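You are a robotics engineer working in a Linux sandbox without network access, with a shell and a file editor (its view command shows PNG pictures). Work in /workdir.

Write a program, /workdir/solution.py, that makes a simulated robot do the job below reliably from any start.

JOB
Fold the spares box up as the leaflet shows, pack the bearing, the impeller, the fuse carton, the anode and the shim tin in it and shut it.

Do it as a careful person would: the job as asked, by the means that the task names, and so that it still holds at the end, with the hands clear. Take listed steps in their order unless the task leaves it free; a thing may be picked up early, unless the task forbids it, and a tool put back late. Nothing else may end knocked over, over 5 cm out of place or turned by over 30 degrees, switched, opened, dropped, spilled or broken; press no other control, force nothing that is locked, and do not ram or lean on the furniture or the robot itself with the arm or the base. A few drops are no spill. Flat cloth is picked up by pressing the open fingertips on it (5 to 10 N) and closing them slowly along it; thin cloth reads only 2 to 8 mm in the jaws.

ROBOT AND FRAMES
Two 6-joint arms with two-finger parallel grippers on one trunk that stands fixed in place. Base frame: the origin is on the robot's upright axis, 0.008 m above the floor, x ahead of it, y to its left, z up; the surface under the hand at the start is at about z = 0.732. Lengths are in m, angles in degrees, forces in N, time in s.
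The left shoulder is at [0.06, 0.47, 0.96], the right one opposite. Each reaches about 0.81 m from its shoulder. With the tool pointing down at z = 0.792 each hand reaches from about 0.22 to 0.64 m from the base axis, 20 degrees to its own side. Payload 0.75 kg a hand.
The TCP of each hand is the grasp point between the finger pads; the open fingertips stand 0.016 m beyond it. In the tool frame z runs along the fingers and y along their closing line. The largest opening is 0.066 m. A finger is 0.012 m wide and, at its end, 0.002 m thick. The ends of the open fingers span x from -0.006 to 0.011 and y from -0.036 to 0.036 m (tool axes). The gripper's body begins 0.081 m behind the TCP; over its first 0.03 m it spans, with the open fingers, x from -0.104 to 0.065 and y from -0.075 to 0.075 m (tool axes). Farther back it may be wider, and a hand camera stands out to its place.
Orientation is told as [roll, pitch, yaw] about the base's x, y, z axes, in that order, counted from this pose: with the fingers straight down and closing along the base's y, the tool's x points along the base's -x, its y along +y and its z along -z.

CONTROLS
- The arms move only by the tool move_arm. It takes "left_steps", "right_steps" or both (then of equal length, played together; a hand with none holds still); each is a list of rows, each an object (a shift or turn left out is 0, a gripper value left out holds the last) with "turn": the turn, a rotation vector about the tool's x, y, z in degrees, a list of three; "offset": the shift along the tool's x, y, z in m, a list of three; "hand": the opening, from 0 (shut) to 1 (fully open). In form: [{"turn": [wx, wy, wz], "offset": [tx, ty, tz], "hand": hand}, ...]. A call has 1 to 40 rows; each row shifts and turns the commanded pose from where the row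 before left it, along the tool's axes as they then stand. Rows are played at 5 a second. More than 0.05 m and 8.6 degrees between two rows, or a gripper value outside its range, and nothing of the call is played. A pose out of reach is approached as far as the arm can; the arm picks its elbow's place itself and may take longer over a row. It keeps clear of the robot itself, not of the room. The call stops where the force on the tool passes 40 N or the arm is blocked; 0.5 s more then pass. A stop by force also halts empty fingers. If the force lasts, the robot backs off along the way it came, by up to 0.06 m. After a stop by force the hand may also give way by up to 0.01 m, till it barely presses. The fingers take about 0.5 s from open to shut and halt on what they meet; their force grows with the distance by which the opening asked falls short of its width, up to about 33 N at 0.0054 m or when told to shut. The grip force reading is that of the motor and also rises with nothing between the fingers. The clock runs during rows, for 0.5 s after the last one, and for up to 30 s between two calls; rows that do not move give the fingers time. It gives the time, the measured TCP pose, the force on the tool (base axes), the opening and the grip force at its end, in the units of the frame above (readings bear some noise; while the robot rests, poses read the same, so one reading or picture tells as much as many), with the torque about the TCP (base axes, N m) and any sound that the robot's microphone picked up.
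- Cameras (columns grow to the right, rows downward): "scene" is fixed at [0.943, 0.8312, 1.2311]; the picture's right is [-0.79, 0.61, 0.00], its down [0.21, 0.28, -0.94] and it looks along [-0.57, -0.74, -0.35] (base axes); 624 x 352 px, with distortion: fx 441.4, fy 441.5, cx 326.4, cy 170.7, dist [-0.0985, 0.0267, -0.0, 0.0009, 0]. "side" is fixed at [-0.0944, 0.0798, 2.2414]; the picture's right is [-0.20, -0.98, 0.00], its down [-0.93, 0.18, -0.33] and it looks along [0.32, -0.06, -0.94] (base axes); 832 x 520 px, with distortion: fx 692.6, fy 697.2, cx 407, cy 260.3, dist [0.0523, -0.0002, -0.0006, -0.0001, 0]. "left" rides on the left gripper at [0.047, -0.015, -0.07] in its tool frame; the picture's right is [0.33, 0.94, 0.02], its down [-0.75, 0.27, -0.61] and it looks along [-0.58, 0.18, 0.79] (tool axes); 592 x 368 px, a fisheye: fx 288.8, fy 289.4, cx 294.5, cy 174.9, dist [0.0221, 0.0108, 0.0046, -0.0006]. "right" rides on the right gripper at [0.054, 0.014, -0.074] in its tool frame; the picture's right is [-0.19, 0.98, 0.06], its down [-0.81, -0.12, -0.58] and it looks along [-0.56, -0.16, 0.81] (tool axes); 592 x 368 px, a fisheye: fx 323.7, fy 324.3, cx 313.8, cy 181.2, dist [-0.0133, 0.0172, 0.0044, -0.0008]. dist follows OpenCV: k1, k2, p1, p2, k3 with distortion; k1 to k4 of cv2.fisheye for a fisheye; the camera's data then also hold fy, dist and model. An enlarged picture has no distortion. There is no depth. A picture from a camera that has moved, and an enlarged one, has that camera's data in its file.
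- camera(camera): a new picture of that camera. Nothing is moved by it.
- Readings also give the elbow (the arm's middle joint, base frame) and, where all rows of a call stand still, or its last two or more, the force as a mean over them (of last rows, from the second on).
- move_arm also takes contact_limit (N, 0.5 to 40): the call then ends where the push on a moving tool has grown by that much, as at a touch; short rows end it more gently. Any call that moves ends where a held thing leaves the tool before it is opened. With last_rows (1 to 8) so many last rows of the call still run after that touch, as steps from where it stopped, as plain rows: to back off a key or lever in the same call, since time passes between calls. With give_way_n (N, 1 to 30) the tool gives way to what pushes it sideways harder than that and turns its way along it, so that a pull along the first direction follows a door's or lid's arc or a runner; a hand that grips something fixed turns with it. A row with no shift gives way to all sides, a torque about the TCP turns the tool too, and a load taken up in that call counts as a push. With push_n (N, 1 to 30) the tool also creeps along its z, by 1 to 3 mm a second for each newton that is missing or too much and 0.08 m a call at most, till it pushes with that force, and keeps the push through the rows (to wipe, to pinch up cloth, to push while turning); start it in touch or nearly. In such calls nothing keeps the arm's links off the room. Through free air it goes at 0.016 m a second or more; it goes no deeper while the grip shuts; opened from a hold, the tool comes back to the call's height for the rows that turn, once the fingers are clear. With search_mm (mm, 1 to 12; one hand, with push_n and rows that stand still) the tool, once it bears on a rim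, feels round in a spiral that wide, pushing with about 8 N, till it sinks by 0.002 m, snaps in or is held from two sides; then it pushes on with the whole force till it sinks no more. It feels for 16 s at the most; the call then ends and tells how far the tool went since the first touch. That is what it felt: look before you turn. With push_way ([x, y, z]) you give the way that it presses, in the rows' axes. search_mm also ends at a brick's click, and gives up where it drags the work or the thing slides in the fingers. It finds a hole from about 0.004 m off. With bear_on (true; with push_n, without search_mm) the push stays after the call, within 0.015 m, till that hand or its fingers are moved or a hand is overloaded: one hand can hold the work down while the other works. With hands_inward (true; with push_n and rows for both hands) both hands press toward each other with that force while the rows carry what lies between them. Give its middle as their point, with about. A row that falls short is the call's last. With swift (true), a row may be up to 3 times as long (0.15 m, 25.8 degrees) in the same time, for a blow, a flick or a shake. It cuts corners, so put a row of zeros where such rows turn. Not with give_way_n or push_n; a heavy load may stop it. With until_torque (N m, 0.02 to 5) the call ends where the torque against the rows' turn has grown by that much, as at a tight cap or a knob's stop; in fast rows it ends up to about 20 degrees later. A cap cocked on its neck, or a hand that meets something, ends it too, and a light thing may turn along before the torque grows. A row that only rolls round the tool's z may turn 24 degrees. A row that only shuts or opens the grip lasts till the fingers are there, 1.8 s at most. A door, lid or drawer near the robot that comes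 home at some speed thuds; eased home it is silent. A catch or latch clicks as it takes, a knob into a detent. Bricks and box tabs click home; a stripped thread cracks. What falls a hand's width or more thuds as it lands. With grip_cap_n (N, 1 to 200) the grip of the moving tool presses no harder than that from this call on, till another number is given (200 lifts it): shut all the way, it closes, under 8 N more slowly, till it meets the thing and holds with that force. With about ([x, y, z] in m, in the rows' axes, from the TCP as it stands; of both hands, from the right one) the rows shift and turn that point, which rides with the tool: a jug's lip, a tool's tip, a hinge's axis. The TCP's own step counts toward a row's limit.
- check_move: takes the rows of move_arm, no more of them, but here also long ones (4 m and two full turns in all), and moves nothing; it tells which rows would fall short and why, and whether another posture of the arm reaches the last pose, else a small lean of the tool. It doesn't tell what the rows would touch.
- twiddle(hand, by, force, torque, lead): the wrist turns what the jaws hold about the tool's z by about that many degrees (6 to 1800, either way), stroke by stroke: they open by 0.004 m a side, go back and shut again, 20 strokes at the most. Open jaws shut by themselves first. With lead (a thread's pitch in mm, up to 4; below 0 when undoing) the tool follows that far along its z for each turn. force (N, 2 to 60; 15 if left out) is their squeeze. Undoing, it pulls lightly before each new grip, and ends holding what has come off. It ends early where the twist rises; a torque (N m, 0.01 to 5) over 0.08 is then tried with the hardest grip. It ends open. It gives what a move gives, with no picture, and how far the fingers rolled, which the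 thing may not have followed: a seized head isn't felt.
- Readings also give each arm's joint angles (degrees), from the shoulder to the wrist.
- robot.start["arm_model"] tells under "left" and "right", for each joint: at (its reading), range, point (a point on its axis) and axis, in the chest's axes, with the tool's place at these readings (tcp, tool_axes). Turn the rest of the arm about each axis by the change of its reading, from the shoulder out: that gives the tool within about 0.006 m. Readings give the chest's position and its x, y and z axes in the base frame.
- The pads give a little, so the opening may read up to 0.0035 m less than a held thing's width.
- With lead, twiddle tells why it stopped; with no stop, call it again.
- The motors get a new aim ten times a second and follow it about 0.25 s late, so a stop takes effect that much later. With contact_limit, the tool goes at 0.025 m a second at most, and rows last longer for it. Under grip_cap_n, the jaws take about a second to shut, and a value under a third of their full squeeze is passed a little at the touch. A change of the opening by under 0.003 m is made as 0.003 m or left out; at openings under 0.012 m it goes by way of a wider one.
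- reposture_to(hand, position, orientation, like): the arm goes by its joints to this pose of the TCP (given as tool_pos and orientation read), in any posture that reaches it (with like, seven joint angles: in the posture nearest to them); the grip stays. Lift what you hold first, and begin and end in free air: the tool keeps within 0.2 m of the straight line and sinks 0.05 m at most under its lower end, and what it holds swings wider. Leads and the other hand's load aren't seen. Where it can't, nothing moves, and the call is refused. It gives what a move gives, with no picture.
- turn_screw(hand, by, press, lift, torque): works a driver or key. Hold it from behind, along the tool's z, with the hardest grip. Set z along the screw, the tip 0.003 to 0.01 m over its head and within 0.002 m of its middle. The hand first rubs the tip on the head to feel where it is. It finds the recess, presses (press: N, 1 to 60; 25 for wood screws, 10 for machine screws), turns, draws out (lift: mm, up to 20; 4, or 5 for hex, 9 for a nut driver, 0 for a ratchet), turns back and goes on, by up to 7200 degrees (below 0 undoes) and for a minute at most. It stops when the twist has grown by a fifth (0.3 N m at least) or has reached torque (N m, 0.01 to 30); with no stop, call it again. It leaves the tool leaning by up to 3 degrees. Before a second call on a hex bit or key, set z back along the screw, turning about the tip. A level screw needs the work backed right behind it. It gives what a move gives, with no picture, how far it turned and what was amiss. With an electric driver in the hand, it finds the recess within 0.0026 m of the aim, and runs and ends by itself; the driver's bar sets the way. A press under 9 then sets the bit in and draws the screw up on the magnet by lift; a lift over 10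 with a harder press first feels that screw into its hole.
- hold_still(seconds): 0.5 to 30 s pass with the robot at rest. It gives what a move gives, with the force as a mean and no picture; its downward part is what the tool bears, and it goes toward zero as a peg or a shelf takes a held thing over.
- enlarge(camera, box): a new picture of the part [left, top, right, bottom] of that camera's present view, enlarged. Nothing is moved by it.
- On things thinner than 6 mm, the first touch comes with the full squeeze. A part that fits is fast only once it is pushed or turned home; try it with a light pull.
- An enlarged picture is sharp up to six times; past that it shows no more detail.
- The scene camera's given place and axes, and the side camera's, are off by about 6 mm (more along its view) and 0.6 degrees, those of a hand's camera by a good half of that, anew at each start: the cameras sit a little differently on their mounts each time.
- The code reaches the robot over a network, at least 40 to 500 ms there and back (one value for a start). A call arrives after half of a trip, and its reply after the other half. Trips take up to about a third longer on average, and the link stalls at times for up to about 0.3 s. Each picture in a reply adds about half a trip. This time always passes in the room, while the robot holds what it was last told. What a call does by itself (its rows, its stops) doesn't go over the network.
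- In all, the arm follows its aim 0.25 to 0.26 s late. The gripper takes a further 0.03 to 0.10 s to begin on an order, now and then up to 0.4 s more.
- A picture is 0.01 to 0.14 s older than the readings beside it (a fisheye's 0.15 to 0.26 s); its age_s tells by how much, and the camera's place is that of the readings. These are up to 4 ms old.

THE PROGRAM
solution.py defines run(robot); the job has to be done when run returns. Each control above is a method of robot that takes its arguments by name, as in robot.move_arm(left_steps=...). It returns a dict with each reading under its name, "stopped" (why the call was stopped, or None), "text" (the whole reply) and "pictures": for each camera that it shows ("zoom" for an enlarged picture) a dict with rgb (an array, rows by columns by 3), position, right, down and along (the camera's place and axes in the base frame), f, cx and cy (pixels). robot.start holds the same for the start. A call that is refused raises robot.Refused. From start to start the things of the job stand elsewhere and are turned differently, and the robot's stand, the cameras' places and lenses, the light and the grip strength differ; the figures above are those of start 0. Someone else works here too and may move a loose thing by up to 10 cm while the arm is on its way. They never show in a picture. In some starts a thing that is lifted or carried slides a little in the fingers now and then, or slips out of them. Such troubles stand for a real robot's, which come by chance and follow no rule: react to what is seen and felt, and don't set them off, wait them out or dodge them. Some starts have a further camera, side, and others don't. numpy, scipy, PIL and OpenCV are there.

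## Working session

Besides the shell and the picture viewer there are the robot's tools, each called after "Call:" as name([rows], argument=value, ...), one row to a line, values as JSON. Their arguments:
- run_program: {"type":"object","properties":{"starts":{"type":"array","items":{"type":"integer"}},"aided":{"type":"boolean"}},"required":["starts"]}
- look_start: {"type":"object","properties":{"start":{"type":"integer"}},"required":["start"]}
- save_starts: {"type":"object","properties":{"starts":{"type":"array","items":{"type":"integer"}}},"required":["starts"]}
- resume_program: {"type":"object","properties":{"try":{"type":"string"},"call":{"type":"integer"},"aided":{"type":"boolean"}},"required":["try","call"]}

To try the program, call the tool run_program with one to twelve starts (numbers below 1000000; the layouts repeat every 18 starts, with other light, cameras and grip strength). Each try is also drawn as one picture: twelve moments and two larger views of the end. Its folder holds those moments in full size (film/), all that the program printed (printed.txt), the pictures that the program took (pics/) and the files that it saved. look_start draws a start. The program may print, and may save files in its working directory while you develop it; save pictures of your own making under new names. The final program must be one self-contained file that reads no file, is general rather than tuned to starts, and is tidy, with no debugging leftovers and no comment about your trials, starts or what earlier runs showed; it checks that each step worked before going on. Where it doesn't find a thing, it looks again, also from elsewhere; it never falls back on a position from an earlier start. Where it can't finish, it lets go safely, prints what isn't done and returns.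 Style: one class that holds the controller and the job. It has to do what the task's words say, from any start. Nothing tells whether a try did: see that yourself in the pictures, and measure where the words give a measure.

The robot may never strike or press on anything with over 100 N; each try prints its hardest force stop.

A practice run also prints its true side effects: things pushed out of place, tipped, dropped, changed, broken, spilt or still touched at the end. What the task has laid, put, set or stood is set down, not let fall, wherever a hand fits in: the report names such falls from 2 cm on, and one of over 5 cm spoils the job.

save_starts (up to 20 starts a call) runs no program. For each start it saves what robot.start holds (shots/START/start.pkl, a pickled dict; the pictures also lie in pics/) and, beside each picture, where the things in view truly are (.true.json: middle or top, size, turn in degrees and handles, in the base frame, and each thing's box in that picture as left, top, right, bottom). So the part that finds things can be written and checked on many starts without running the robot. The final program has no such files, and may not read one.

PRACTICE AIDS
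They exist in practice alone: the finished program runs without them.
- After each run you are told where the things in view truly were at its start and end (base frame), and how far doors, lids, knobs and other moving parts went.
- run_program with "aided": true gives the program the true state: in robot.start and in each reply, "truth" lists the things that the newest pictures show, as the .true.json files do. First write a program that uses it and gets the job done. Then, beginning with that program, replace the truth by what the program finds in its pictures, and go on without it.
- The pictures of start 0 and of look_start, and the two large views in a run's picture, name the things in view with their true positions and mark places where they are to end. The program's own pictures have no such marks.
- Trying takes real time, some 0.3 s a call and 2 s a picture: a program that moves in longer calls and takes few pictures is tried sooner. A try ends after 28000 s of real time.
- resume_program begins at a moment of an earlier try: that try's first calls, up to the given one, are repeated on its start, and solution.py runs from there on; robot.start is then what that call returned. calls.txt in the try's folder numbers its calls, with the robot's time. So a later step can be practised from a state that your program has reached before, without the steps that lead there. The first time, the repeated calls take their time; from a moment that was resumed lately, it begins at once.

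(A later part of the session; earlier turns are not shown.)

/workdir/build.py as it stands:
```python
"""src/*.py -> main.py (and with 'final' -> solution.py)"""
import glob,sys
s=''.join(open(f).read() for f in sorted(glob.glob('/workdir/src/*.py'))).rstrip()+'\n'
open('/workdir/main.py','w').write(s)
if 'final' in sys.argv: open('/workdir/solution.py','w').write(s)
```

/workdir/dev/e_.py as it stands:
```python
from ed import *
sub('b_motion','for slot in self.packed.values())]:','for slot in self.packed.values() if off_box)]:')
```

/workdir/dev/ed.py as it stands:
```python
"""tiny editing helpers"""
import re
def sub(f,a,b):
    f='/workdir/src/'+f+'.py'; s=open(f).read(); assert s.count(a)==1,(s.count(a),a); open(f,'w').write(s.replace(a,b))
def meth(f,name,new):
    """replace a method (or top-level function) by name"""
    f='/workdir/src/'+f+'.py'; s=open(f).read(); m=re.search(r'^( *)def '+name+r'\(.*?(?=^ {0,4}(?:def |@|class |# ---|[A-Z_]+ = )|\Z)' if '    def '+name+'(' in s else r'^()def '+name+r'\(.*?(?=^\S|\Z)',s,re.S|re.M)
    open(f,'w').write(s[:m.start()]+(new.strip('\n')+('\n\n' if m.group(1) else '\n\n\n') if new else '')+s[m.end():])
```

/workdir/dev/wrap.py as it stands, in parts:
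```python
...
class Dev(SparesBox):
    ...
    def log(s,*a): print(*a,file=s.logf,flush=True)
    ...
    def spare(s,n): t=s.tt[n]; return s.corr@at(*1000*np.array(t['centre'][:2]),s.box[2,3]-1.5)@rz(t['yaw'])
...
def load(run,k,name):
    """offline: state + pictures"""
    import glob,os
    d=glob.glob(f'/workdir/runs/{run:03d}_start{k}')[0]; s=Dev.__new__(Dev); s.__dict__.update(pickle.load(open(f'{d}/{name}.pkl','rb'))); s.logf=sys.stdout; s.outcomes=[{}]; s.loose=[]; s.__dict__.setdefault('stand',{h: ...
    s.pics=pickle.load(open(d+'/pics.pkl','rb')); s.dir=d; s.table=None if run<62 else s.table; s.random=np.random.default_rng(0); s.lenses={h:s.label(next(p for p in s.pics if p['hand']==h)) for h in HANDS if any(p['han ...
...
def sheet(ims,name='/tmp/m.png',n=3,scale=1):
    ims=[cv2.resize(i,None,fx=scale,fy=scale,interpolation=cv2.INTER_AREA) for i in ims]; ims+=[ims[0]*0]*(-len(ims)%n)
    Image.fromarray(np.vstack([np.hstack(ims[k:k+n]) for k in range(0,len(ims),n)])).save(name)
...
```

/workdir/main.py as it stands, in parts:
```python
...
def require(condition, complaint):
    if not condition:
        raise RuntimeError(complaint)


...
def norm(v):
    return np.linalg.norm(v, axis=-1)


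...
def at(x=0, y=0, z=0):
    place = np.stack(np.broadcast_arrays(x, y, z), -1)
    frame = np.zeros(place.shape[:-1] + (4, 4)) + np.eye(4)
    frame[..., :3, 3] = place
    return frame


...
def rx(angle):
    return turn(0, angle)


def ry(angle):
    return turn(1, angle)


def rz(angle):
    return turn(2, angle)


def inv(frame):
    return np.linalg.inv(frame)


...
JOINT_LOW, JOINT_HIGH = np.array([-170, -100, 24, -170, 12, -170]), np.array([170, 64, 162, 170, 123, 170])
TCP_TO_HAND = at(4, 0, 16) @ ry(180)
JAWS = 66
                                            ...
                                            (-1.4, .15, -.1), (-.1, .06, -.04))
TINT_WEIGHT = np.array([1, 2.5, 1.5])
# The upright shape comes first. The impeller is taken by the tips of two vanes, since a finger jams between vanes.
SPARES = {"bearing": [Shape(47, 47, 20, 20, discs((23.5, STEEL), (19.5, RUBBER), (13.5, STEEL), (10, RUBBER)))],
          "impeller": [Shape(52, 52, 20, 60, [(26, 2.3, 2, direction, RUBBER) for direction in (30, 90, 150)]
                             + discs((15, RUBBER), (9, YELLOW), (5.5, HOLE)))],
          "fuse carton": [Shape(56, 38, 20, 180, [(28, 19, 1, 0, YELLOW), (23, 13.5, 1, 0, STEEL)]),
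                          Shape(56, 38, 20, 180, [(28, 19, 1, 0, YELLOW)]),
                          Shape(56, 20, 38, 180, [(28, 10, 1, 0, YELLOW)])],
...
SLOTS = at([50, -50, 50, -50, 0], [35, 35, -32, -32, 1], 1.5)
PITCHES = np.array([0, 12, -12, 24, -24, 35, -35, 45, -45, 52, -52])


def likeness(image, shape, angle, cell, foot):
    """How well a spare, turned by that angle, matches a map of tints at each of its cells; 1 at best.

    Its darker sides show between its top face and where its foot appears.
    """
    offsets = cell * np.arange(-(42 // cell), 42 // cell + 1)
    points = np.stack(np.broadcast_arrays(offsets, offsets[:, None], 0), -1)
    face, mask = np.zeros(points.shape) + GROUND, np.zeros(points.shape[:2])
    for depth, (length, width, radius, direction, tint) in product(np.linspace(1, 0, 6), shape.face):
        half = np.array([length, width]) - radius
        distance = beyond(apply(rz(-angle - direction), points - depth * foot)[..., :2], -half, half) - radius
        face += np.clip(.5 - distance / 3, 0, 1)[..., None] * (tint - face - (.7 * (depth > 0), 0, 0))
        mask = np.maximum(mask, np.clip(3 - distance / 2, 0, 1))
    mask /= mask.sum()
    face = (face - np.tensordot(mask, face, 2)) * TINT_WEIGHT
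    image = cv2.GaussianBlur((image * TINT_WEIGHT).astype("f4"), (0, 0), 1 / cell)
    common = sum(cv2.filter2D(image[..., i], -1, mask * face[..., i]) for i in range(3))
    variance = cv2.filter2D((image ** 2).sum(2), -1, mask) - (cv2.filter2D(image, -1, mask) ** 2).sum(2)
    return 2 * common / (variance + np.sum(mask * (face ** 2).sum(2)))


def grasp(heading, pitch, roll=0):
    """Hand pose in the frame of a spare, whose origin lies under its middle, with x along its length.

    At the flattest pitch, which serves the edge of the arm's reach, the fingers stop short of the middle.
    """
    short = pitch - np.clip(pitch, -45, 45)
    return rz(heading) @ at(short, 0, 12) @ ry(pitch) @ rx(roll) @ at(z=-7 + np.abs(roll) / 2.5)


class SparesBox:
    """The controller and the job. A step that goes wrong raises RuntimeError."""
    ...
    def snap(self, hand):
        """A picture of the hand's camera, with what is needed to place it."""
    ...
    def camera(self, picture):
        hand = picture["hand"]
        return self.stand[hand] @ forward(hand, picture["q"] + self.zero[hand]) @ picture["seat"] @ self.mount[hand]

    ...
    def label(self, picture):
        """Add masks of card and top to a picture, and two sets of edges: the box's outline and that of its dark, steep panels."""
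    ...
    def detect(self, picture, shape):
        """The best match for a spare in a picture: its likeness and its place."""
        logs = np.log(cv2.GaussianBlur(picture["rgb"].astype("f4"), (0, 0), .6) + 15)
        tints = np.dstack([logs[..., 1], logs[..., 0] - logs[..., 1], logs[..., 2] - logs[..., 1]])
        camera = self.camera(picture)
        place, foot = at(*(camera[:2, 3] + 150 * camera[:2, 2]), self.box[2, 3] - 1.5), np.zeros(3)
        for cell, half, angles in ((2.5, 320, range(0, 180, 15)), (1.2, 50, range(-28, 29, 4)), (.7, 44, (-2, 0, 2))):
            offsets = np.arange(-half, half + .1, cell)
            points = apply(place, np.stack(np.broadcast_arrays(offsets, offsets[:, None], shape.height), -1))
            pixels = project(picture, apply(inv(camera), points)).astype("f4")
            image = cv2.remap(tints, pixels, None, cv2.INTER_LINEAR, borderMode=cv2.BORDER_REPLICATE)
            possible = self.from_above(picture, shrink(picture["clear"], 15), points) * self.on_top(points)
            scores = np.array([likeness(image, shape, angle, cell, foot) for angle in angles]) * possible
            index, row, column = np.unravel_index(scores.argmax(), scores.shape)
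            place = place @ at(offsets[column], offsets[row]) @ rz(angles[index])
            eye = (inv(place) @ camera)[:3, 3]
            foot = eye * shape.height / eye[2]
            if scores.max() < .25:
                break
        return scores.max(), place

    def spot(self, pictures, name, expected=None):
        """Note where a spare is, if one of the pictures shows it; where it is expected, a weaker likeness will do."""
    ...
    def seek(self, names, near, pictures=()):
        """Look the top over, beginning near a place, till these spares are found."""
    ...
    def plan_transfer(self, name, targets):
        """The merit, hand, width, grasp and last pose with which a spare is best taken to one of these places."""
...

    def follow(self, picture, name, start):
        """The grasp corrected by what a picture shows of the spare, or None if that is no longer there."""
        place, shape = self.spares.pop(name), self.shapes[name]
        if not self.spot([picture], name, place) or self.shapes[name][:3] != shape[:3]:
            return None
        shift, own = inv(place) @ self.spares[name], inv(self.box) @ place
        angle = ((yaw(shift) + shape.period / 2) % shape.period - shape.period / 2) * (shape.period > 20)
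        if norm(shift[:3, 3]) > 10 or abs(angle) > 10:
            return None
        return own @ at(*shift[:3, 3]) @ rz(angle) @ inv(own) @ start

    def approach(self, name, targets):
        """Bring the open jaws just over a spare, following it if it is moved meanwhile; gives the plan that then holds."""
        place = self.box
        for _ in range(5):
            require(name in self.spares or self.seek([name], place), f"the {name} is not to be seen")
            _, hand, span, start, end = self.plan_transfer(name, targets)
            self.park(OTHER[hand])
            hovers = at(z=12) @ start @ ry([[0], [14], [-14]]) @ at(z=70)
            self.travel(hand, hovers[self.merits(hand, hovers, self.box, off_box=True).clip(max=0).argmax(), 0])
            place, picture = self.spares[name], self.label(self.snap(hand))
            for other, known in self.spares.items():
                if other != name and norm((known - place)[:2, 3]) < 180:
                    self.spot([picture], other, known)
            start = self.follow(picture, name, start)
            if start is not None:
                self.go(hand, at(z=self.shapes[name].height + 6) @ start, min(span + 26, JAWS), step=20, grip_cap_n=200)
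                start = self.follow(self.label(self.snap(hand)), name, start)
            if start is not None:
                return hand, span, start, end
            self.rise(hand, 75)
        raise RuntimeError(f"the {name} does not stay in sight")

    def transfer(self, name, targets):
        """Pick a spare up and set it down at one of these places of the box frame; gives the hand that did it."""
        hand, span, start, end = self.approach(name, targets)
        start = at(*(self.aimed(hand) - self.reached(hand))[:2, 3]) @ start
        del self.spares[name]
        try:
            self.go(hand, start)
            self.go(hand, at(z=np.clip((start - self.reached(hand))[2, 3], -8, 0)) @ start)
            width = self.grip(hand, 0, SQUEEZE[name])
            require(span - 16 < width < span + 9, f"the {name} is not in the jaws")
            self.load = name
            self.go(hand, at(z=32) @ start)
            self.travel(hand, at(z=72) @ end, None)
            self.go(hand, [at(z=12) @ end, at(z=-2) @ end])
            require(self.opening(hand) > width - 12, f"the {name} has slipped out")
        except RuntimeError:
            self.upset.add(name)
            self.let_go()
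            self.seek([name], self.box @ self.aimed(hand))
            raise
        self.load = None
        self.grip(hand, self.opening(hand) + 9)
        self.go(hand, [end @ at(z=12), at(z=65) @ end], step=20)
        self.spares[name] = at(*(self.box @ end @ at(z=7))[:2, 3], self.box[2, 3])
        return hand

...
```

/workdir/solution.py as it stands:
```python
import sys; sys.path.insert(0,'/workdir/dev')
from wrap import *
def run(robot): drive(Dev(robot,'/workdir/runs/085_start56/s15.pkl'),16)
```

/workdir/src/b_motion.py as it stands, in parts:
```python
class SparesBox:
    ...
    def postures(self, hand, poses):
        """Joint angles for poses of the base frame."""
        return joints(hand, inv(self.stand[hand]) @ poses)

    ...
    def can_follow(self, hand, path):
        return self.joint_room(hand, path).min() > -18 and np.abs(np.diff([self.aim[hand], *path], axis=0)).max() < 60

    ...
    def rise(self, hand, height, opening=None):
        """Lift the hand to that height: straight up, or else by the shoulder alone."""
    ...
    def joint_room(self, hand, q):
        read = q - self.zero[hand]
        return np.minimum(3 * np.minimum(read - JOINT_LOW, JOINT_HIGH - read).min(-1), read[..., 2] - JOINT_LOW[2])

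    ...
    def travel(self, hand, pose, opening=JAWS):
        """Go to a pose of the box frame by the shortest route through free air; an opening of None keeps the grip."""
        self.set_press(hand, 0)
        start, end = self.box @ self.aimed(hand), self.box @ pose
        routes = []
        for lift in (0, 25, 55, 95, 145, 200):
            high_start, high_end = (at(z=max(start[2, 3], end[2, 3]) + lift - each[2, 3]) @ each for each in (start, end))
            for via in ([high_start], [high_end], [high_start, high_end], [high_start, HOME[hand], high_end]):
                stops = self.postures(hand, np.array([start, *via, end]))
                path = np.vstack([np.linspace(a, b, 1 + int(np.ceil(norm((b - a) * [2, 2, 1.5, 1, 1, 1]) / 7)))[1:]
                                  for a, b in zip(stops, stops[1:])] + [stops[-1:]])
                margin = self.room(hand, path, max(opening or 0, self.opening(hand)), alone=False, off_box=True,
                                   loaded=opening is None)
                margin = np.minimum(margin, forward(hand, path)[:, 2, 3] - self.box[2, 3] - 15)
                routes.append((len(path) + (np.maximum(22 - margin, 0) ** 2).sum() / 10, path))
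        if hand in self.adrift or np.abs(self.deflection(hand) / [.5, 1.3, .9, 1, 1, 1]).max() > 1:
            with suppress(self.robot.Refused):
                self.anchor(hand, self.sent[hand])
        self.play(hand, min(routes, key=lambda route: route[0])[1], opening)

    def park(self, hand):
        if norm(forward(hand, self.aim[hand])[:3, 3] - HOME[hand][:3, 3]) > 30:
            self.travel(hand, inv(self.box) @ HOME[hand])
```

```bash
cd /workdir && grep -v "view/travel\|anchor" runs/088_start56/log.txt | cut -c1-160 | head -60; dev/pc runs/088_start56 537 539 541
```

```text
536 r approach/travel [ 170 -305   74] w66 N0 P-1  @4,3,-1,0
DET shim tin/0 z116 0.65 [-3.  1.] pic537
DET anode/0 z116 0.73 [1. 1.] pic537
538 r approach/travel [ 170 -301   73] w66 N0 P-0  @4,3,-1,0
DET shim tin/0 z110 0.48 [-2.  2.] pic539
DET anode/0 z110 0.67 [ 1. -2.] pic539
540 r transfer/approach [ 210 -311   34] w66 N0 P2  @4,3,-1,0
DET anode/0 z48 0.57 [-1. -7.] pic541
542 r set_aside/transfer [ 207 -311    8] w66 N0 P0  @4,3,-1,0
543 r set_aside/transfer [ 207 -310    8] w66 N0 P0  @4,3,-1,0
544 r transfer/grip [ 207 -310    5] w0 N21 P-1  @4,3,-1,0
545 r let_go/grip [ 206 -310    4] w24 N0 P-1  @4,3,-1,0
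546 r let_go/rise [ 207 -309   73] w24 N0 P1  @4,3,-1,0
DET anode/0 z235 0.73 [-1. -1.] pic548
SEEK True 1 ['shim tin', 'anode']
FAIL 16 the anode is not in the jaws
555 LOOK q0.93 1s [ 0 -1  0] fbe95/84
556 r approach/travel [ 180 -313   73] w66 N0 P3  @4,3,-1,0
DET shim tin/0 z110 0.42 [-23.   3.] pic557
DET anode/0 z110 0.66 [-1. -3.] pic557
558 r transfer/approach [ 223 -319   33] w66 N0 P1  @4,3,-1,0
DET anode/0 z47 0.59 [-1. -3.] pic559
560 r let_go/rise [ 223 -320   73] w66 N0 P1  @4,3,-1,0
DET anode/0 z221 0.73 [ 0. -2.] pic562
SEEK True 1 ['shim tin', 'anode']
FAIL 16 the right hand does not reach
570 LOOK q0.94 1s [ 0 -1  0] fbe95/84
571 r approach/travel [ 180 -317   76] w66 N0 P1  @3,3,-1,0
DET shim tin/0 z113 0.42 [-29. -11.] pic572
DET anode/0 z113 0.67 [ 1. -1.] pic572
FAIL 16 the right hand does not reach
580 LOOK q0.92 1s [ 0 -1  0] fbe95/84
581 r approach/travel [ 186 -311   77] w66 N0 P-4  @4,3,-1,0
DET shim tin/0 z113 0.43 [-12.   1.] pic582
DET anode/0 z113 0.68 [-1. -2.] pic582
583 r transfer/approach [ 224 -320   36] w66 N0 P1  @4,3,-1,0
DET anode/0 z50 0.55 [-4. -8.] pic584
585 r set_aside/transfer [ 219 -320    9] w66 N0 P-1  @4,3,-1,0
586 r set_aside/transfer [ 219 -320    9] w66 N0 P-1  @4,3,-1,0
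587 r transfer/grip [ 219 -320    9] w0 N21 P-2  @4,3,-1,0
588 r let_go/grip [ 219 -320    8] w24 N0 P-2  @4,3,-1,0
589 r let_go/rise [ 219 -321   74] w24 N0 P-1  @4,3,-1,0
DET anode/0 z229 0.72 [ 0. -1.] pic591
SEEK True 1 ['shim tin', 'anode']
FAIL 16 the anode is not in the jaws
598 LOOK q0.94 1s [ 0 -1  0] fbe95/84
599 r park/travel [-279 -244  261] w66 N0 P13  @3,3,-1,0
600 l approach/travel [106 345 788] w66 N0 P3001  @3,3,-1,0
601 l approach/travel [-58 534 743] w66 N0 P10334  @3,3,-1,0 left hand out of reach, approached as far as the arm can: row 17 (row 17: joint 6 at its end (1 is 
FAIL 16 the left hand does not reach
MARK end 602 t=1601 real=136Traceback (most recent call last):
  File "/workdir/dev/pc", line 4, in <module>
    d=glob.glob('/workdir/runs/'+sys.argv[1])[0]
      ~~~~~~~~~~~~~~~~~~~~~~~~~~~~~~~~~~~~~~~^^^
IndexError: list index out of range
```

```bash
cd /workdir && python3 - <<'EOF'
import glob,re,numpy as np
R=[]
for f in glob.glob('runs/07[6-9]*/log.txt')+glob.glob('runs/08*/log.txt'):
    L=open(f).read().split('\n'); last=''
    for l in L:
        if re.match(r'\d+ [lr] ',l): last=l
        m=re.match(r'DET (.*)/0 z(\d+) ([\d.]+) \[ *(-?\d+)\. +(-?\d+)\.',l)
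        if m and 'approach' in last and float(m[3])>.38:
            e=np.hypot(int(m[4]),int(m[5]))
            if e<20: R.append((int(m[2]),e,'transfer/approach' in last))
R=np.array(R)
for near in (0,1):
  for a,b in ((0,60),(60,80),(80,100),(100,120),(120,150),(150,300)):
    e=R[(R[:,0]>=a)&(R[:,0]<b)&(R[:,2]==near),1]
    if len(e): print(near,a,b,len(e),np.percentile(e,[50,90,100]).round(1))
EOF
```

```text
0 60 80 2 [6.7 7.  7.1]
0 80 100 3 [1.4 3.9 4.5]
0 100 120 9 [ 2.2  4.9 12. ]
0 120 150 13 [1.4 3.  5. ]
0 150 300 108 [1.4 3.  9.2]
1 0 60 4 [5.1 8.4 8.9]
1 60 80 5 [3.6 4.9 5.8]
1 80 100 10 [2.1 3.1 3.6]
1 100 120 48 [1.4 3.  5.4]
1 120 150 28 [1.4 2.4 3.2]
```

```bash
cd /workdir && cat > /tmp/e6.py <<'EOF'
import sys; sys.path.insert(0,'/workdir/dev')
from ed import *
J='e_job'; B='b_motion'
sub(J,'''            hovers = at(z=12) @ start @ ry([[0], [14], [-14]]) @ at(z=70)
            self.travel(hand, hovers[self.merits(hand, hovers, self.box, off_box=True).clip(max=0).argmax(), 0])
''','''            self.travel(hand, self.lookout(hand, start))
''')
sub(J,'''    def follow(self,''','''    def lookout(self, hand, start):
        """A pose short of a grasp, tilted if need be, from which the camera looks down on the spare."""
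        poses = at(z=12) @ start @ ry([0, 14, -14]) @ at(z=70)
        heights = (poses @ self.lenses[hand]["seat"])[:, 2, 3]
        merits = np.minimum(self.merits(hand, poses[:, None], self.box, off_box=True), (heights - 100) / 3)
        return poses[merits.clip(max=0).argmax()]

    def follow(self,''')
sub(J,'''        return own @ at(*shift''','''        if self.camera(picture)[2, 3] - self.box[2, 3] < 80:  # too flat a view to measure by
            return start
        return own @ at(*shift''')
sub('a_strokes','at(short, 0, 12)','at(short, 0, 12 + .3 * abs(short))')
sub(B,'''        routes = []
''','''        require(self.joint_room(hand, self.postures(hand, end)) > -25, f"the {hand} hand does not reach")
        routes = []
''')
EOF
python3 /tmp/e6.py; python3 build.py
```

```text
(no output)
```

Call:
resume_program(try="085_start56", call=535, aided=true)

```text
start 56: the program ran to its end; ended at 1599 s after 57 calls; force stops 0; side effects: none; picture: runs/089_start56/film.png
truly, at the start (base frame, m): spares box middle [0.464, -0.074, 0.75], turned 30.0 degrees; bearing middle [0.558, 0.352, 0.758], turned 147.0 degrees; spares box inside top [0.463, -0.072, 0.751], turned 30.0 degrees; impeller middle [0.29, 0.448, 0.759], turned 40.0 degrees; fuse carton middle [0.607, -0.324, 0.758], turned -31.0 degrees; anode middle [0.777, -0.229, 0.758], turned -60.0 degrees; shim tin middle [0.742, -0.372, 0.758], turned 136.0 degrees; spares box lid middle [0.361, 0.106, 0.75], turned to 0.0 degrees (shut 90.0, open 0.0); spares box lid flap middle [0.313, 0.19, 0.75], turned to 0.0 degrees (shut 90.0, open 0.0); spares box left lid wing middle [0.263, 0.054, 0.75], turned to 0.0 degrees (shut 90.0, open 0.0); spares box right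 lid wing middle [0.456, 0.164, 0.75], turned to 0.0 degrees (shut 90.0, open 0.0); spares box back wall middle [0.411, 0.018, 0.75], turned to -0.0 degrees (shut 90.0, open 0.0); spares box left back ear middle [0.306, -0.042, 0.75], turned to 0.0 degrees (shut 90.0, open 0.0); spares box right back ear middle [0.517, 0.078, 0.75], turned to 0.0 degrees (shut 90.0, open 0.0); spares box left side middle [0.358, -0.134, 0.75], turned to 0.0 degrees (shut 90.0, open 0.0); spares box right side middle [0.569, -0.014, 0.75], turned to 0.0 degrees (shut 90.0, open 0.0)
truly, at the end (base frame, m): spares box middle [0.438, -0.053, 0.75], turned 27.0 degrees; bearing middle [0.385, -0.045, 0.761], turned 46.0 degrees; spares box inside top [0.437, -0.052, 0.751], turned 27.0 degrees; impeller middle [0.47, -0.003, 0.762], turned -122.0 degrees; fuse carton middle [0.404, -0.102, 0.761], turned -108.0 degrees; anode middle [0.811, -0.233, 0.758], turned -44.0 degrees; shim tin middle [0.742, -0.372, 0.758], turned 136.0 degrees; spares box right front ear middle [0.534, -0.092, 0.775], turned to 89.7 degrees (shut 90.0, open 0.0); spares box lid flap middle [0.322, 0.171, 0.881], turned to 50.2 degrees (shut 90.0, open 0.0); spares box front wall middle [0.475, -0.126, 0.774], turned to 89.5 degrees (shut 90.0, open 0.0); spares box wall top middle [0.474, -0.123, 0.799], turned to 82.5 degrees (shut 90.0, open 0.0); spares box inner wall middle [0.472, -0.12, 0.775], turned to 96.6 degrees (shut 90.0, open 0.0); spares box right side middle [0.524, -0.009, 0.774], turned to 88.7 degrees (shut 90.0, open 0.0); spares box right lid wing middle [0.437, 0.147, 0.836], turned to 92.1 degrees (shut 90.0, open 0.0); spares box lid middle [0.353, 0.113, 0.819], turned to -0.6 degrees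 (shut 90.0, open 0.0); leaflet middle [0.728, 0.104, 0.881], turned -54.0 degrees
truly, parts that move: spares box lid turns from 90 (shut) to 0 (open) degrees: 0 at the start, -0.6 to 0 on the way, -0.6 at the end; spares box lid flap turns from 90 (shut) to 0 (open) degrees: 0 at the start, 0 to 50.2 on the way, 50.2 at the end; spares box left lid wing turns from 90 (shut) to 0 (open) degrees: 0 at the start, 0 to 92.2 on the way, 92.2 at the end; spares box right lid wing turns from 90 (shut) to 0 (open) degrees: 0 at the start, 0 to 92.1 on the way, 92.1 at the end; spares box back wall turns from 90 (shut) to 0 (open) degrees: -0 at the start, -0 to 33.8 on the way, 33.8 at the end; spares box left back ear turns from 90 (shut) to 0 (open) degrees: 0 at the start, 0 to 95.5 on the way, 95.5 at the end; spares box right back ear turns from 90 (shut) to 0 (open) degrees: 0 at the start, 0 to 83.5 on the way, 83.5 at the end; spares box left side turns from 90 (shut) to 0 (open) degrees: 0 at the start, 0 to 88.8 on the way, 88.8 at the end
16 the anode is not in the jaws
16 the right hand does not reach
16 the right hand does not reach
16 the right hand does not reach
16 the right hand does not reach
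gave up
```

```bash
cd /workdir && grep -v "view/travel\|anchor" runs/089_start56/log.txt | cut -c1-160 | head -16; ls runs/089_start56/pics | head -5; cat dev/pc; cat > /tmp/t.py <<'EOF'
import sys; sys.path.insert(0,'/workdir/dev')
from wrap import *
s=load(89,56,'end')
ims=[]
for p in s.pics[:4]:
    t=p['tt']['anode']; print(p['n'],t['centre'],t['yaw'],p['q'], (inv(p['box'])@s.corr@at(*1000*np.array(t['centre'])))[:3,3]); ims.append(p['rgb'])
sheet(ims,n=2)
EOF
python3 /tmp/t.py
```

```text
536 r approach/travel [ 169 -306   75] w66 N0 P-0  @4,3,-1,0
DET shim tin/0 z117 0.64 [-1.  2.] pic537
DET anode/0 z117 0.72 [ 1. -2.] pic537
538 r approach/travel [ 167 -302   75] w66 N0 P1  @4,3,-1,0
DET shim tin/0 z112 0.61 [-5.  2.] pic539
DET anode/0 z112 0.67 [ 1. -2.] pic539
540 r transfer/approach [ 210 -313   36] w66 N0 P2  @4,3,-1,0
DET anode/0 z50 0.59 [ 1. -1.] pic541
542 r set_aside/transfer [ 212 -314   10] w66 N0 P1  @4,3,-1,0
543 r set_aside/transfer [ 212 -314   10] w66 N0 P1  @4,3,-1,0
544 r transfer/grip [ 213 -316   11] w0 N21 P0  @4,3,-1,0
545 r let_go/grip [ 214 -314   12] w24 N0 P0  @4,3,-1,0
546 r let_go/rise [ 212 -314   72] w24 N0 P1  @4,3,-1,0
DET anode/0 z233 0.73 [-0. -1.] pic549
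SEEK True 1 ['shim tin', 'anode']
FAIL 16 the anode is not in the jaws
592_right.json
592_right.png
594_right.json
594_right.png
596_right.json
#!/usr/bin/env python3
"""pc RUNDIR call... : montage of the pictures taken at these calls"""
import cv2,numpy as np,glob,sys,os
d=glob.glob('/workdir/runs/'+sys.argv[1])[0]
calls=[int(l.split()[0]) for l in open(d+'/calls.txt') if l.split()[-1] in('camera','enlarge')]
fs=sorted((f for f in glob.glob(d+'/pics/*.png') if not os.path.basename(f).startswith('000')),key=lambda f:int(os.path.basename(f).split('_')[0]))
print(len(calls),len(fs))
m=dict(zip(calls,fs)); ims=[cv2.resize(cv2.imread(m[int(c)]),(592,368)) for c in sys.argv[2:]]; print([os.path.basename(m[int(c)]) for c in sys.argv[2:]])
ims+=[ims[0]*0]*(len(ims)%2)
cv2.imwrite('/tmp/m.png',np.vstack([np.hstack(ims[k:k+2]) for k in range(0,len(ims),2)]))
537 [0.777, -0.229, 0.758] -60.0 [17.7 54.7 53.   6.3 31.1  6.4] [ 220.1 -311.6    6.9]
539 [0.777, -0.229, 0.758] -60.0 [20.7 54.1 54.2 -9.2 30.6 -1.3] [ 220.1 -311.6    6.9]
541 [0.777, -0.229, 0.758] -60.0 [19.  63.9 49.8 -1.9 11.  -8.7] [ 220.1 -311.6    6.9]
549 [0.811, -0.233, 0.758] -44.0 [ 9.2 43.9 50.7 19.6 62.6 -7.6] [ 248.5 -330.9    6.9]
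```

View /tmp/m.png

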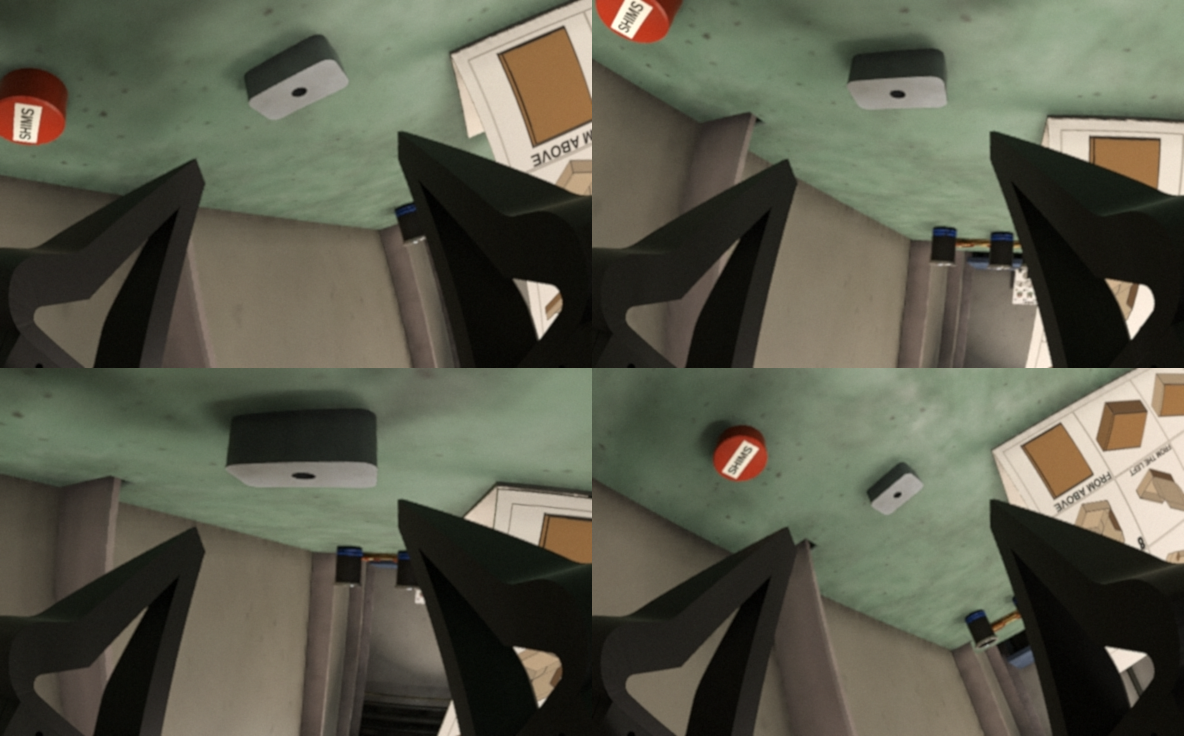

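```bash
cd /workdir && cat > /tmp/e7.py <<'EOF'
import sys; sys.path.insert(0,'/workdir/dev')
from ed import *
J='e_job'; B='b_motion'
sub('a_strokes','45, -45, 52, -52])','45, -45, 53, -53])')
meth('a_strokes','grasp','''
def grasp(heading, pitch, roll=0):
    """Hand pose in the frame of a spare, whose origin lies under its middle, with x along its length.

    At the flattest pitch, which serves the edge of the arm's reach, the fingertips keep higher and end at the middle.
    """
    height, depth = (15, 0) if abs(pitch) > 45 else (12, 7 - np.abs(roll) / 2.5)
    return at(z=height) @ rz(heading) @ ry(pitch) @ rx(roll) @ at(z=-depth)
''')
sub(B,'.min() > -18 and','.min() > UTMOST and')
sub(B,'end)) > -25,','end)) > UTMOST,')
sub('a_head','TCP_TO_HAND = at','UTMOST = -22  # margin to those bounds beyond which a pose is not even tried\nTCP_TO_HAND = at')
EOF
python3 /tmp/e7.py; python3 build.py
```

```text
(no output)
```

Call:
resume_program(try="085_start56", call=535, aided=true)

```text
start 56: the program ran to its end; ended at 1894 s after 250 calls; force stops 0; side effects: none; picture: runs/090_start56/film.png
truly, at the start (base frame, m): spares box middle [0.464, -0.074, 0.75], turned 30.0 degrees; bearing middle [0.558, 0.352, 0.758], turned 147.0 degrees; spares box inside top [0.463, -0.072, 0.751], turned 30.0 degrees; impeller middle [0.29, 0.448, 0.759], turned 40.0 degrees; fuse carton middle [0.607, -0.324, 0.758], turned -31.0 degrees; anode middle [0.777, -0.229, 0.758], turned -60.0 degrees; shim tin middle [0.742, -0.372, 0.758], turned 136.0 degrees; spares box lid middle [0.361, 0.106, 0.75], turned to 0.0 degrees (shut 90.0, open 0.0); spares box lid flap middle [0.313, 0.19, 0.75], turned to 0.0 degrees (shut 90.0, open 0.0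); spares box left lid wing middle [0.263, 0.054, 0.75], turned to 0.0 degrees (shut 90.0, open 0.0); spares box right lid wing middle [0.456, 0.164, 0.75], turned to 0.0 degrees (shut 90.0, open 0.0); spares box back wall middle [0.411, 0.018, 0.75], turned to -0.0 degrees (shut 90.0, open 0.0); spares box left back ear middle [0.306, -0.042, 0.75], turned to 0.0 degrees (shut 90.0, open 0.0); spares box right back ear middle [0.517, 0.078, 0.75], turned to 0.0 degrees (shut 90.0, open 0.0); spares box left side middle [0.358, -0.134, 0.75], turned to 0.0 degrees (shut 90.0, open 0.0); spares box right side middle [0.569, -0.014, 0.75], turned to 0.0 degrees (shut 90.0, open 0.0)
truly, at the end (base frame, m): spares box middle [0.438, -0.053, 0.75], turned 27.0 degrees; bearing middle [0.385, -0.045, 0.761], turned 46.0 degrees; spares box inside top [0.437, -0.052, 0.751], turned 27.0 degrees; impeller middle [0.47, -0.003, 0.762], turned -122.0 degrees; fuse carton middle [0.404, -0.102, 0.761], turned -108.0 degrees; anode middle [0.533, -0.267, 0.758], turned -47.0 degrees; shim tin middle [0.742, -0.372, 0.758], turned 136.0 degrees; spares box wall top middle [0.474, -0.123, 0.799], turned to 82.5 degrees (shut 90.0, open 0.0); spares box front wall middle [0.475, -0.126, 0.774], turned to 89.5 degrees (shut 90.0, open 0.0); spares box inner wall middle [0.472, -0.12, 0.775], turned to 96.6 degrees (shut 90.0, open 0.0); spares box left front ear middle [0.413, -0.154, 0.775], turned to 89.6 degrees (shut 90.0, open 0.0); spares box left side middle [0.352, -0.098, 0.774], turned to 88.8 degrees (shut 90.0, open 0.0); spares box right side middle [0.524, -0.009, 0.774], turned to 88.7 degrees (shut 90.0, open 0.0); spares box lid flap middle [0.322, 0.171, 0.881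], turned to 50.2 degrees (shut 90.0, open 0.0); spares box left back ear middle [0.341, -0.018, 0.775], turned to 95.5 degrees (shut 90.0, open 0.0); spares box right back ear middle [0.463, 0.051, 0.775], turned to 83.5 degrees (shut 90.0, open 0.0)
truly, parts that move: spares box lid turns from 90 (shut) to 0 (open) degrees: 0 at the start, -0.6 to 0 on the way, -0.6 at the end; spares box lid flap turns from 90 (shut) to 0 (open) degrees: 0 at the start, 0 to 50.2 on the way, 50.2 at the end; spares box left lid wing turns from 90 (shut) to 0 (open) degrees: 0 at the start, 0 to 92.2 on the way, 92.2 at the end; spares box right lid wing turns from 90 (shut) to 0 (open) degrees: 0 at the start, 0 to 92.1 on the way, 92.1 at the end; spares box back wall turns from 90 (shut) to 0 (open) degrees: -0 at the start, -0 to 33.8 on the way, 33.8 at the end; spares box left back ear turns from 90 (shut) to 0 (open) degrees: 0 at the start, 0 to 95.5 on the way, 95.5 at the end; spares box right back ear turns from 90 (shut) to 0 (open) degrees: 0 at the start, 0 to 83.5 on the way, 83.5 at the end; spares box left side turns from 90 (shut) to 0 (open) degrees: 0 at the start, 0 to 88.8 on the way, 88.8 at the end
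16 the anode does not stay in sight
16 the anode does not stay in sight
16 the anode does not stay in sight
16 the anode does not stay in sight
16 the anode does not stay in sight
gave up
```

```bash
cd /workdir && grep -v "view/travel\|anchor" runs/090_start56/log.txt | cut -c1-160 | head -50
```

```text
536 r approach/travel [ 176 -302   78] w66 N0 P2  @4,3,-1,0
DET shim tin/0 z118 0.63 [-1.  1.] pic537
DET anode/0 z118 0.70 [-0. -2.] pic537
538 r approach/travel [ 173 -303   77] w66 N0 P2  @4,3,-1,0
DET shim tin/0 z116 0.59 [-2.  2.] pic539
DET anode/0 z116 0.69 [ 1. -2.] pic539
540 r transfer/approach [ 217 -311   37] w66 N0 P1  @4,3,-1,0
DET anode/0 z52 0.59 [-1. -4.] pic541
542 r set_aside/transfer [ 219 -312   11] w66 N0 P0  @4,3,-1,0
543 r set_aside/transfer [ 219 -312   11] w66 N0 P-0  @4,3,-1,0
544 r transfer/grip [ 219 -314   11] w52 N27 P-1  @4,3,-1,0
545 r set_aside/transfer [ 215 -313   34] w52 N27 P-1  @4,3,-1,0
547 r transfer/travel [  16 -229   89] w52 N26 P-7  @4,3,-1,0
548 r transfer/travel [ -16 -235   83] w52 N27 P-1  @4,3,-1,0
549 r set_aside/transfer [ -15 -236   13] w52 N27 P3  @4,3,-1,0
550 r transfer/grip [ -15 -236   13] w61 N0 P2  @4,3,-1,0
551 r set_aside/transfer [ -13 -234   80] w61 N0 P0  @4,3,-1,0
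552 r approach/travel [ -20 -235   87] w66 N0 P1  @4,3,-1,0
553 r approach/travel [ -20 -236   87] w66 N0 P1  @4,3,-1,0
DET anode/0 z177 0.69 [-1. -0.] pic554
555 r approach/travel [ -13 -232   85] w66 N0 P-4  @4,3,-1,0
DET anode/0 z175 0.71 [ 1. -0.] pic556
557 r transfer/approach [ -14 -234   28] w56 N0 P-2  @4,3,-1,0
DET anode/0 z117 0.11 [-21. 155.] pic558
559 r approach/rise [ -14 -234   75] w56 N0 P0  @4,3,-1,0
DET anode/0 z279 0.78 [ 0. -1.] pic561
SEEK True 1 ['shim tin', 'anode']
562 r approach/travel [ -15 -232   85] w66 N0 P0  @4,3,-1,0
DET anode/0 z175 0.69 [ 1. -0.] pic563
564 r transfer/approach [ -15 -232   28] w56 N0 P-2  @4,3,-1,0
DET anode/0 z118 0.40 [ 12. -57.] pic565
566 r approach/rise [ -13 -232   74] w56 N0 P-3  @4,3,-1,0
DET anode/0 z264 0.80 [-0. -0.] pic568
SEEK True 1 ['shim tin', 'anode']
569 r approach/travel [ -14 -232   85] w66 N0 P1  @4,3,-1,0
DET anode/0 z174 0.71 [1. 0.] pic570
571 r transfer/approach [ -15 -233   29] w56 N0 P2  @4,3,-1,0
DET anode/0 z118 0.43 [ 14. -57.] pic572
573 r approach/rise [ -14 -233   75] w56 N0 P2  @4,3,-1,0
DET anode/0 z291 0.80 [-0. -1.] pic575
SEEK True 1 ['shim tin', 'anode']
576 r approach/travel [ -14 -233   85] w66 N0 P-2  @4,3,-1,0
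DET anode/0 z175 0.70 [ 1. -0.] pic577
578 r transfer/approach [ -14 -232   29] w56 N0 P-2  @4,3,-1,0
DET anode/0 z118 0.43 [ 13. -57.] pic579
580 r approach/rise [ -14 -233   74] w56 N0 P-1  @4,3,-1,0
FAIL 16 the anode does not stay in sight
587 LOOK q0.95 1s [0 0 1] fbe95/84
DET anode/0 z310 0.23 [-246.  149.] pic589
DET anode/0 z273 0.29 [-300.   72.] pic591
```

```bash
cd /workdir && cat > /tmp/t.py <<'EOF'
import sys; sys.path.insert(0,'/workdir/dev')
from wrap import *
s=load(90,56,'end')
sheet([p['rgb'] for p in s.pics if p['n'] in (556,558,565,572)],n=2)
EOF
python3 /tmp/t.py
```

```text
(no output)
```

View /tmp/m.png

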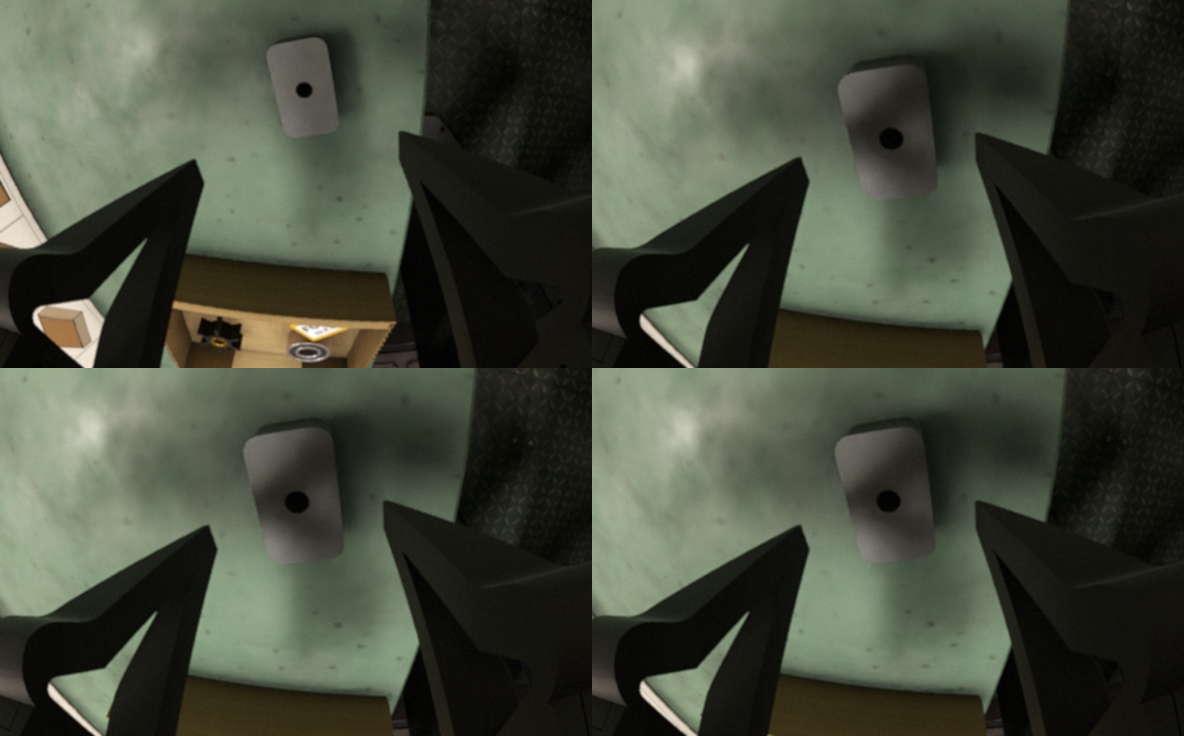

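```bash
cd /workdir && cat > /tmp/t.py <<'EOF'
import sys,glob,re; sys.path.insert(0,'/workdir/dev')
from wrap import *
import main
from multiprocessing import Pool
def f(a):
    run,k=a; s=load(run,k,'end'); out=[]; last=''; P={p['n']:p for p in s.pics}; seen=0
    for l in open(s.dir+'/log.txt'):
        if re.match(r'\d+ [lr] ',l): last=l
        m=re.match(r'DET (.*)/0 z(\d+) ([\d.]+) .*pic(\d+)',l)
        if m and 'transfer/approach' in last and seen<6:
            seen+=1; p=s.label(P[int(m[4])]); n=m[1]; t=p['tt'][n]; true=s.corr@at(*1000*np.array(t['centre'][:2]),s.box[2,3]-1.5); r=[]
            for w in (1,.5,.25):
                main.TINT_WEIGHT[0]=w; sc,pl=SparesBox.detect(s,p,SPARES[n][0]); r+=[sc,norm((pl-true)[:2,3])]
            out.append((n,run,k,int(m[2]),*r))
    return out
R=[tuple(map(int,re.findall(r'(\d+)_start(\d+)',d)[0])) for d in sorted(glob.glob('runs/076*/s14.pkl')+glob.glob('runs/08[35]*/s14.pkl'))]+[(90,56)]
O=sum(Pool(8).map(f,R),[])
for n in SPARES:
    A=np.array([o[4:] for o in O if o[0]==n]); print(n,len(A))
    for i in range(3):
        ok=A[:,2*i+1]<12; print('  ',ok.sum(),np.percentile(100*A[ok,2*i],[0,10,50]),np.percentile(A[ok,2*i+1],[50,90,100]),'bad',(100*A[~ok,2*i]).round())
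EOF
OMP_NUM_THREADS=1 python3 /tmp/t.py
```

```text
bearing 20
   20 [43.6 57.5 71. ] [1.9 4.  6. ] bad []
   20 [46.2 52.1 65.3] [1.8 3.6 5.9] bad []
   20 [42.8 49.  58.8] [1.8 3.  5.7] bad []
impeller 18
   18 [63.3 66.9 72. ] [1.2 2.6 3.4] bad []
   18 [69.2 70.9 75.5] [1.3 2.6 3.4] bad []
   18 [70.3 71.3 79.5] [1.5 2.6 3.8] bad []
fuse carton 17
   17 [58.1 63.3 70.4] [1.4 3.  3.4] bad []
   17 [60.6 63.8 71.3] [1.5 3.  3.6] bad []
   17 [61.4 63.5 71.6] [1.5 2.9 3.6] bad []
anode 23
   18 [44.9 56.5 67.4] [2.1 4.  4.5] bad [11. 40. 43. 43. 44.]
   23 [39.4 40.8 66.8] [1.8 3.7 4.5] bad []
   23 [50.3 51.6 65.6] [1.8 3.5 4.5] bad []
shim tin 16
   16 [56.7 64.3 66.8] [1.3 3.2 3.9] bad []
   16 [57.  62.6 68.3] [1.4 3.  4.6] bad []
   16 [57.2 61.9 68.7] [1.3 3.  4.6] bad []
```

```bash
cd /workdir && cat > /tmp/t.py <<'EOF'
import sys,glob,re; sys.path.insert(0,'/workdir/dev')
from wrap import *
import main
from multiprocessing import Pool
W=(1,.6,.35)
def f(a):
    run,k=a; s=load(run,k,'end'); out=[]; last=''; P={p['n']:p for p in s.pics}; seen=0; stage='survey'; done=set()
    first=max([0]+[int(l.split()[0]) for l in open(s.dir+'/log.txt') if 'scout/anchor' in l])
    for l in open(s.dir+'/log.txt'):
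        if re.match(r'\d+ [lr] ',l): last=l
        if 'LOOK' in l: last='LOOK'
        m=re.match(r'DET (.*)/0 z(\d+) ([\d.]+) .*pic(\d+)',l)
        if m and 'transfer/approach' not in last and int(m[4])>first and len(out)<110:
            kind='box' if last=='LOOK' else 'hover' if 'approach' in last else 'far'
            p=s.label(P[int(m[4])])
            for n in (SPARES if kind=='far' else [m[1]]):
                if (n,m[4]) in done or n not in p['tt']: continue
                done.add((n,m[4])); t=p['tt'][n]; true=s.corr@at(*1000*np.array(t['centre'][:2]),s.box[2,3]-1.5); r=[]
                for w in W:
                    main.TINT_WEIGHT[0]=w; sc,pl=SparesBox.detect(s,p,SPARES[n][0]); r+=[sc,norm((pl-true)[:2,3])]
                out.append((n,kind,k,int(m[2]),*r))
    return out
R=[tuple(map(int,re.findall(r'(\d+)_start(\d+)',d)[0])) for d in sorted(glob.glob('runs/076*/s14.pkl')+glob.glob('runs/08[35]*/s14.pkl'))]
O=sum(Pool(8).map(f,R),[])
for n,kind in product(SPARES,('far','hover','box')):
    A=np.array([o[4:] for o in O if o[:2]==(n,kind)]); print(n,kind,len(A),end=': ')
    for i in range(3):
        ok=A[:,2*i+1]<12; print(ok.sum(),np.percentile(100*A[ok,2*i],[5,50]).round().astype(int),'bad',np.sort(100*A[~ok,2*i])[::-1][:3].round().astype(int),end=' | ')
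    print()
EOF
OMP_NUM_THREADS=1 timeout 570 python3 /tmp/t.py
```

```text
(no output)
```

```bash
cd /workdir && nproc && sed -i 's/len(out)<110/len(out)<75/; s/W=(1,.6,.35)/W=(1,.45)/; s/range(3):/range(2):/; s/Pool(8)/Pool(4)/' /tmp/t.py && (OMP_NUM_THREADS=1 OPENCV_FOR_THREADS_NUM=1 python3 /tmp/t.py > /tmp/w.txt 2>&1; cat /tmp/w.txt)
```

```text
2
Still running in the background as job /tmp/bash_jobs.1000/b6fa793c0b9f (pid 17981).
```

```bash
cd /workdir && cat > /tmp/e8.py <<'EOF'
import sys; sys.path.insert(0,'/workdir/dev')
from ed import *
J='e_job'; B='b_motion'
meth(J,'approach','''
    def approach(self, name, targets):
        """Bring the open jaws just over a spare, following it if it is moved meanwhile; gives the plan that then holds."""
        place, missed = self.box, []
        for _ in range(5):
            require(name in self.spares or self.seek([name], place), f"the {name} is not to be seen")
            _, hand, span, start, end = self.plan_transfer(name, targets)
            self.park(OTHER[hand])
            self.travel(hand, self.lookout(hand, start))
            place, picture = self.spares[name], self.label(self.snap(hand))
            for other, known in self.spares.items():
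                if other != name and norm((known - place)[:2, 3]) < 180:
                    self.spot([picture], other, known)
            start = self.follow(picture, name, start)
            if start is not None:
                place = self.spares[name]
                self.go(hand, at(z=self.shapes[name].height + 6) @ start, min(span + 26, JAWS), step=20, grip_cap_n=200)
                closer = self.follow(self.label(self.snap(hand)), name, start)
                if closer is not None:
                    return hand, span, closer, end
                if any(norm((place - earlier)[:2, 3]) < 6 for earlier in missed):
                    return hand, span, start, end  # it has not moved; the hand's shadow hides it
                missed.append(place)
            self.rise(hand, 75)
        raise RuntimeError(f"the {name} does not stay in sight")
''')
sub(J,'''        del self.spares[name]
        try:''','''        self.spares.pop(name, None)
        try:''')
EOF
python3 /tmp/e8.py
```

```text
(no output)
```

```bash
cat /tmp/w.txt
```

```text
bearing far 144: 52 [37 67] bad [31 30 27] | 52 [24 60] bad [39 35 34] | 
bearing hover 22: 21 [63 76] bad [21] | 21 [57 68] bad [18] | 
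bearing box 51: 46 [39 54] bad [37 29 26] | 29 [22 33] bad [26 26 25] | 
impeller far 144: 38 [45 78] bad [41 27 24] | 36 [45 73] bad [37 32 28] | 
impeller hover 21: 18 [68 74] bad [24 23 22] | 18 [73 78] bad [24 18  7] | 
impeller box 51: 46 [61 75] bad [24 24 23] | 45 [53 63] bad [33 25 24] | 
fuse carton far 144: 46 [60 84] bad [48 48 47] | 46 [57 82] bad [37 30 24] | 
fuse carton hover 27: 20 [68 80] bad [32 24 23] | 20 [67 81] bad [22 21 15] | 
fuse carton box 51: 47 [67 75] bad [39 39 30] | 47 [66 74] bad [39 35 26] | 
anode far 144: 40 [44 83] bad [59 58 57] | 37 [51 80] bad [49 48 44] | 
anode hover 39: 33 [51 77] bad [44 42 35] | 33 [50 74] bad [39 25 23] | 
anode box 46: 43 [42 54] bad [62 38 34] | 18 [24 34] bad [46 41 37] | 
shim tin far 144: 66 [57 84] bad [46 35 25] | 66 [56 83] bad [46 34 30] | 
shim tin hover 42: 31 [53 76] bad [30 18 16] | 31 [55 76] bad [29 18 16] | 
shim tin box 38: 38 [57 80] bad [] | 38 [56 79] bad [] | 
```

```bash
cd /workdir && cat > /tmp/e9.py <<'EOF'
import sys; sys.path.insert(0,'/workdir/dev')
from ed import *
A='a_strokes'
sub(A,'TINT_WEIGHT = np.array([1, 2.5, 1.5])\n','')
sub(A,'def likeness(image, shape, angle, cell, foot):','def likeness(image, weights, shape, angle, cell, foot):')
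sub(A,'face, 2)) * TINT_WEIGHT','face, 2)) * weights')
sub(A,'(image * TINT_WEIGHT)','(image * weights)')
sub('d_look','likeness(image, shape,','likeness(image, weights, shape,')
sub('d_look','''        place, foot = at(''','''        shaded = (camera @ inv(picture["seat"]) - self.box)[2, 3] < 55  # by the hand itself, so brightness tells little
        weights = np.array([.35 if shaded else 1, 2.5, 1.5])
        place, foot = at(''')
EOF
python3 /tmp/e9.py; python3 build.py; cat solution.py
```

```text
import sys; sys.path.insert(0,'/workdir/dev')
from wrap import *
def run(robot): drive(Dev(robot,'/workdir/runs/085_start56/s15.pkl'),16)
```

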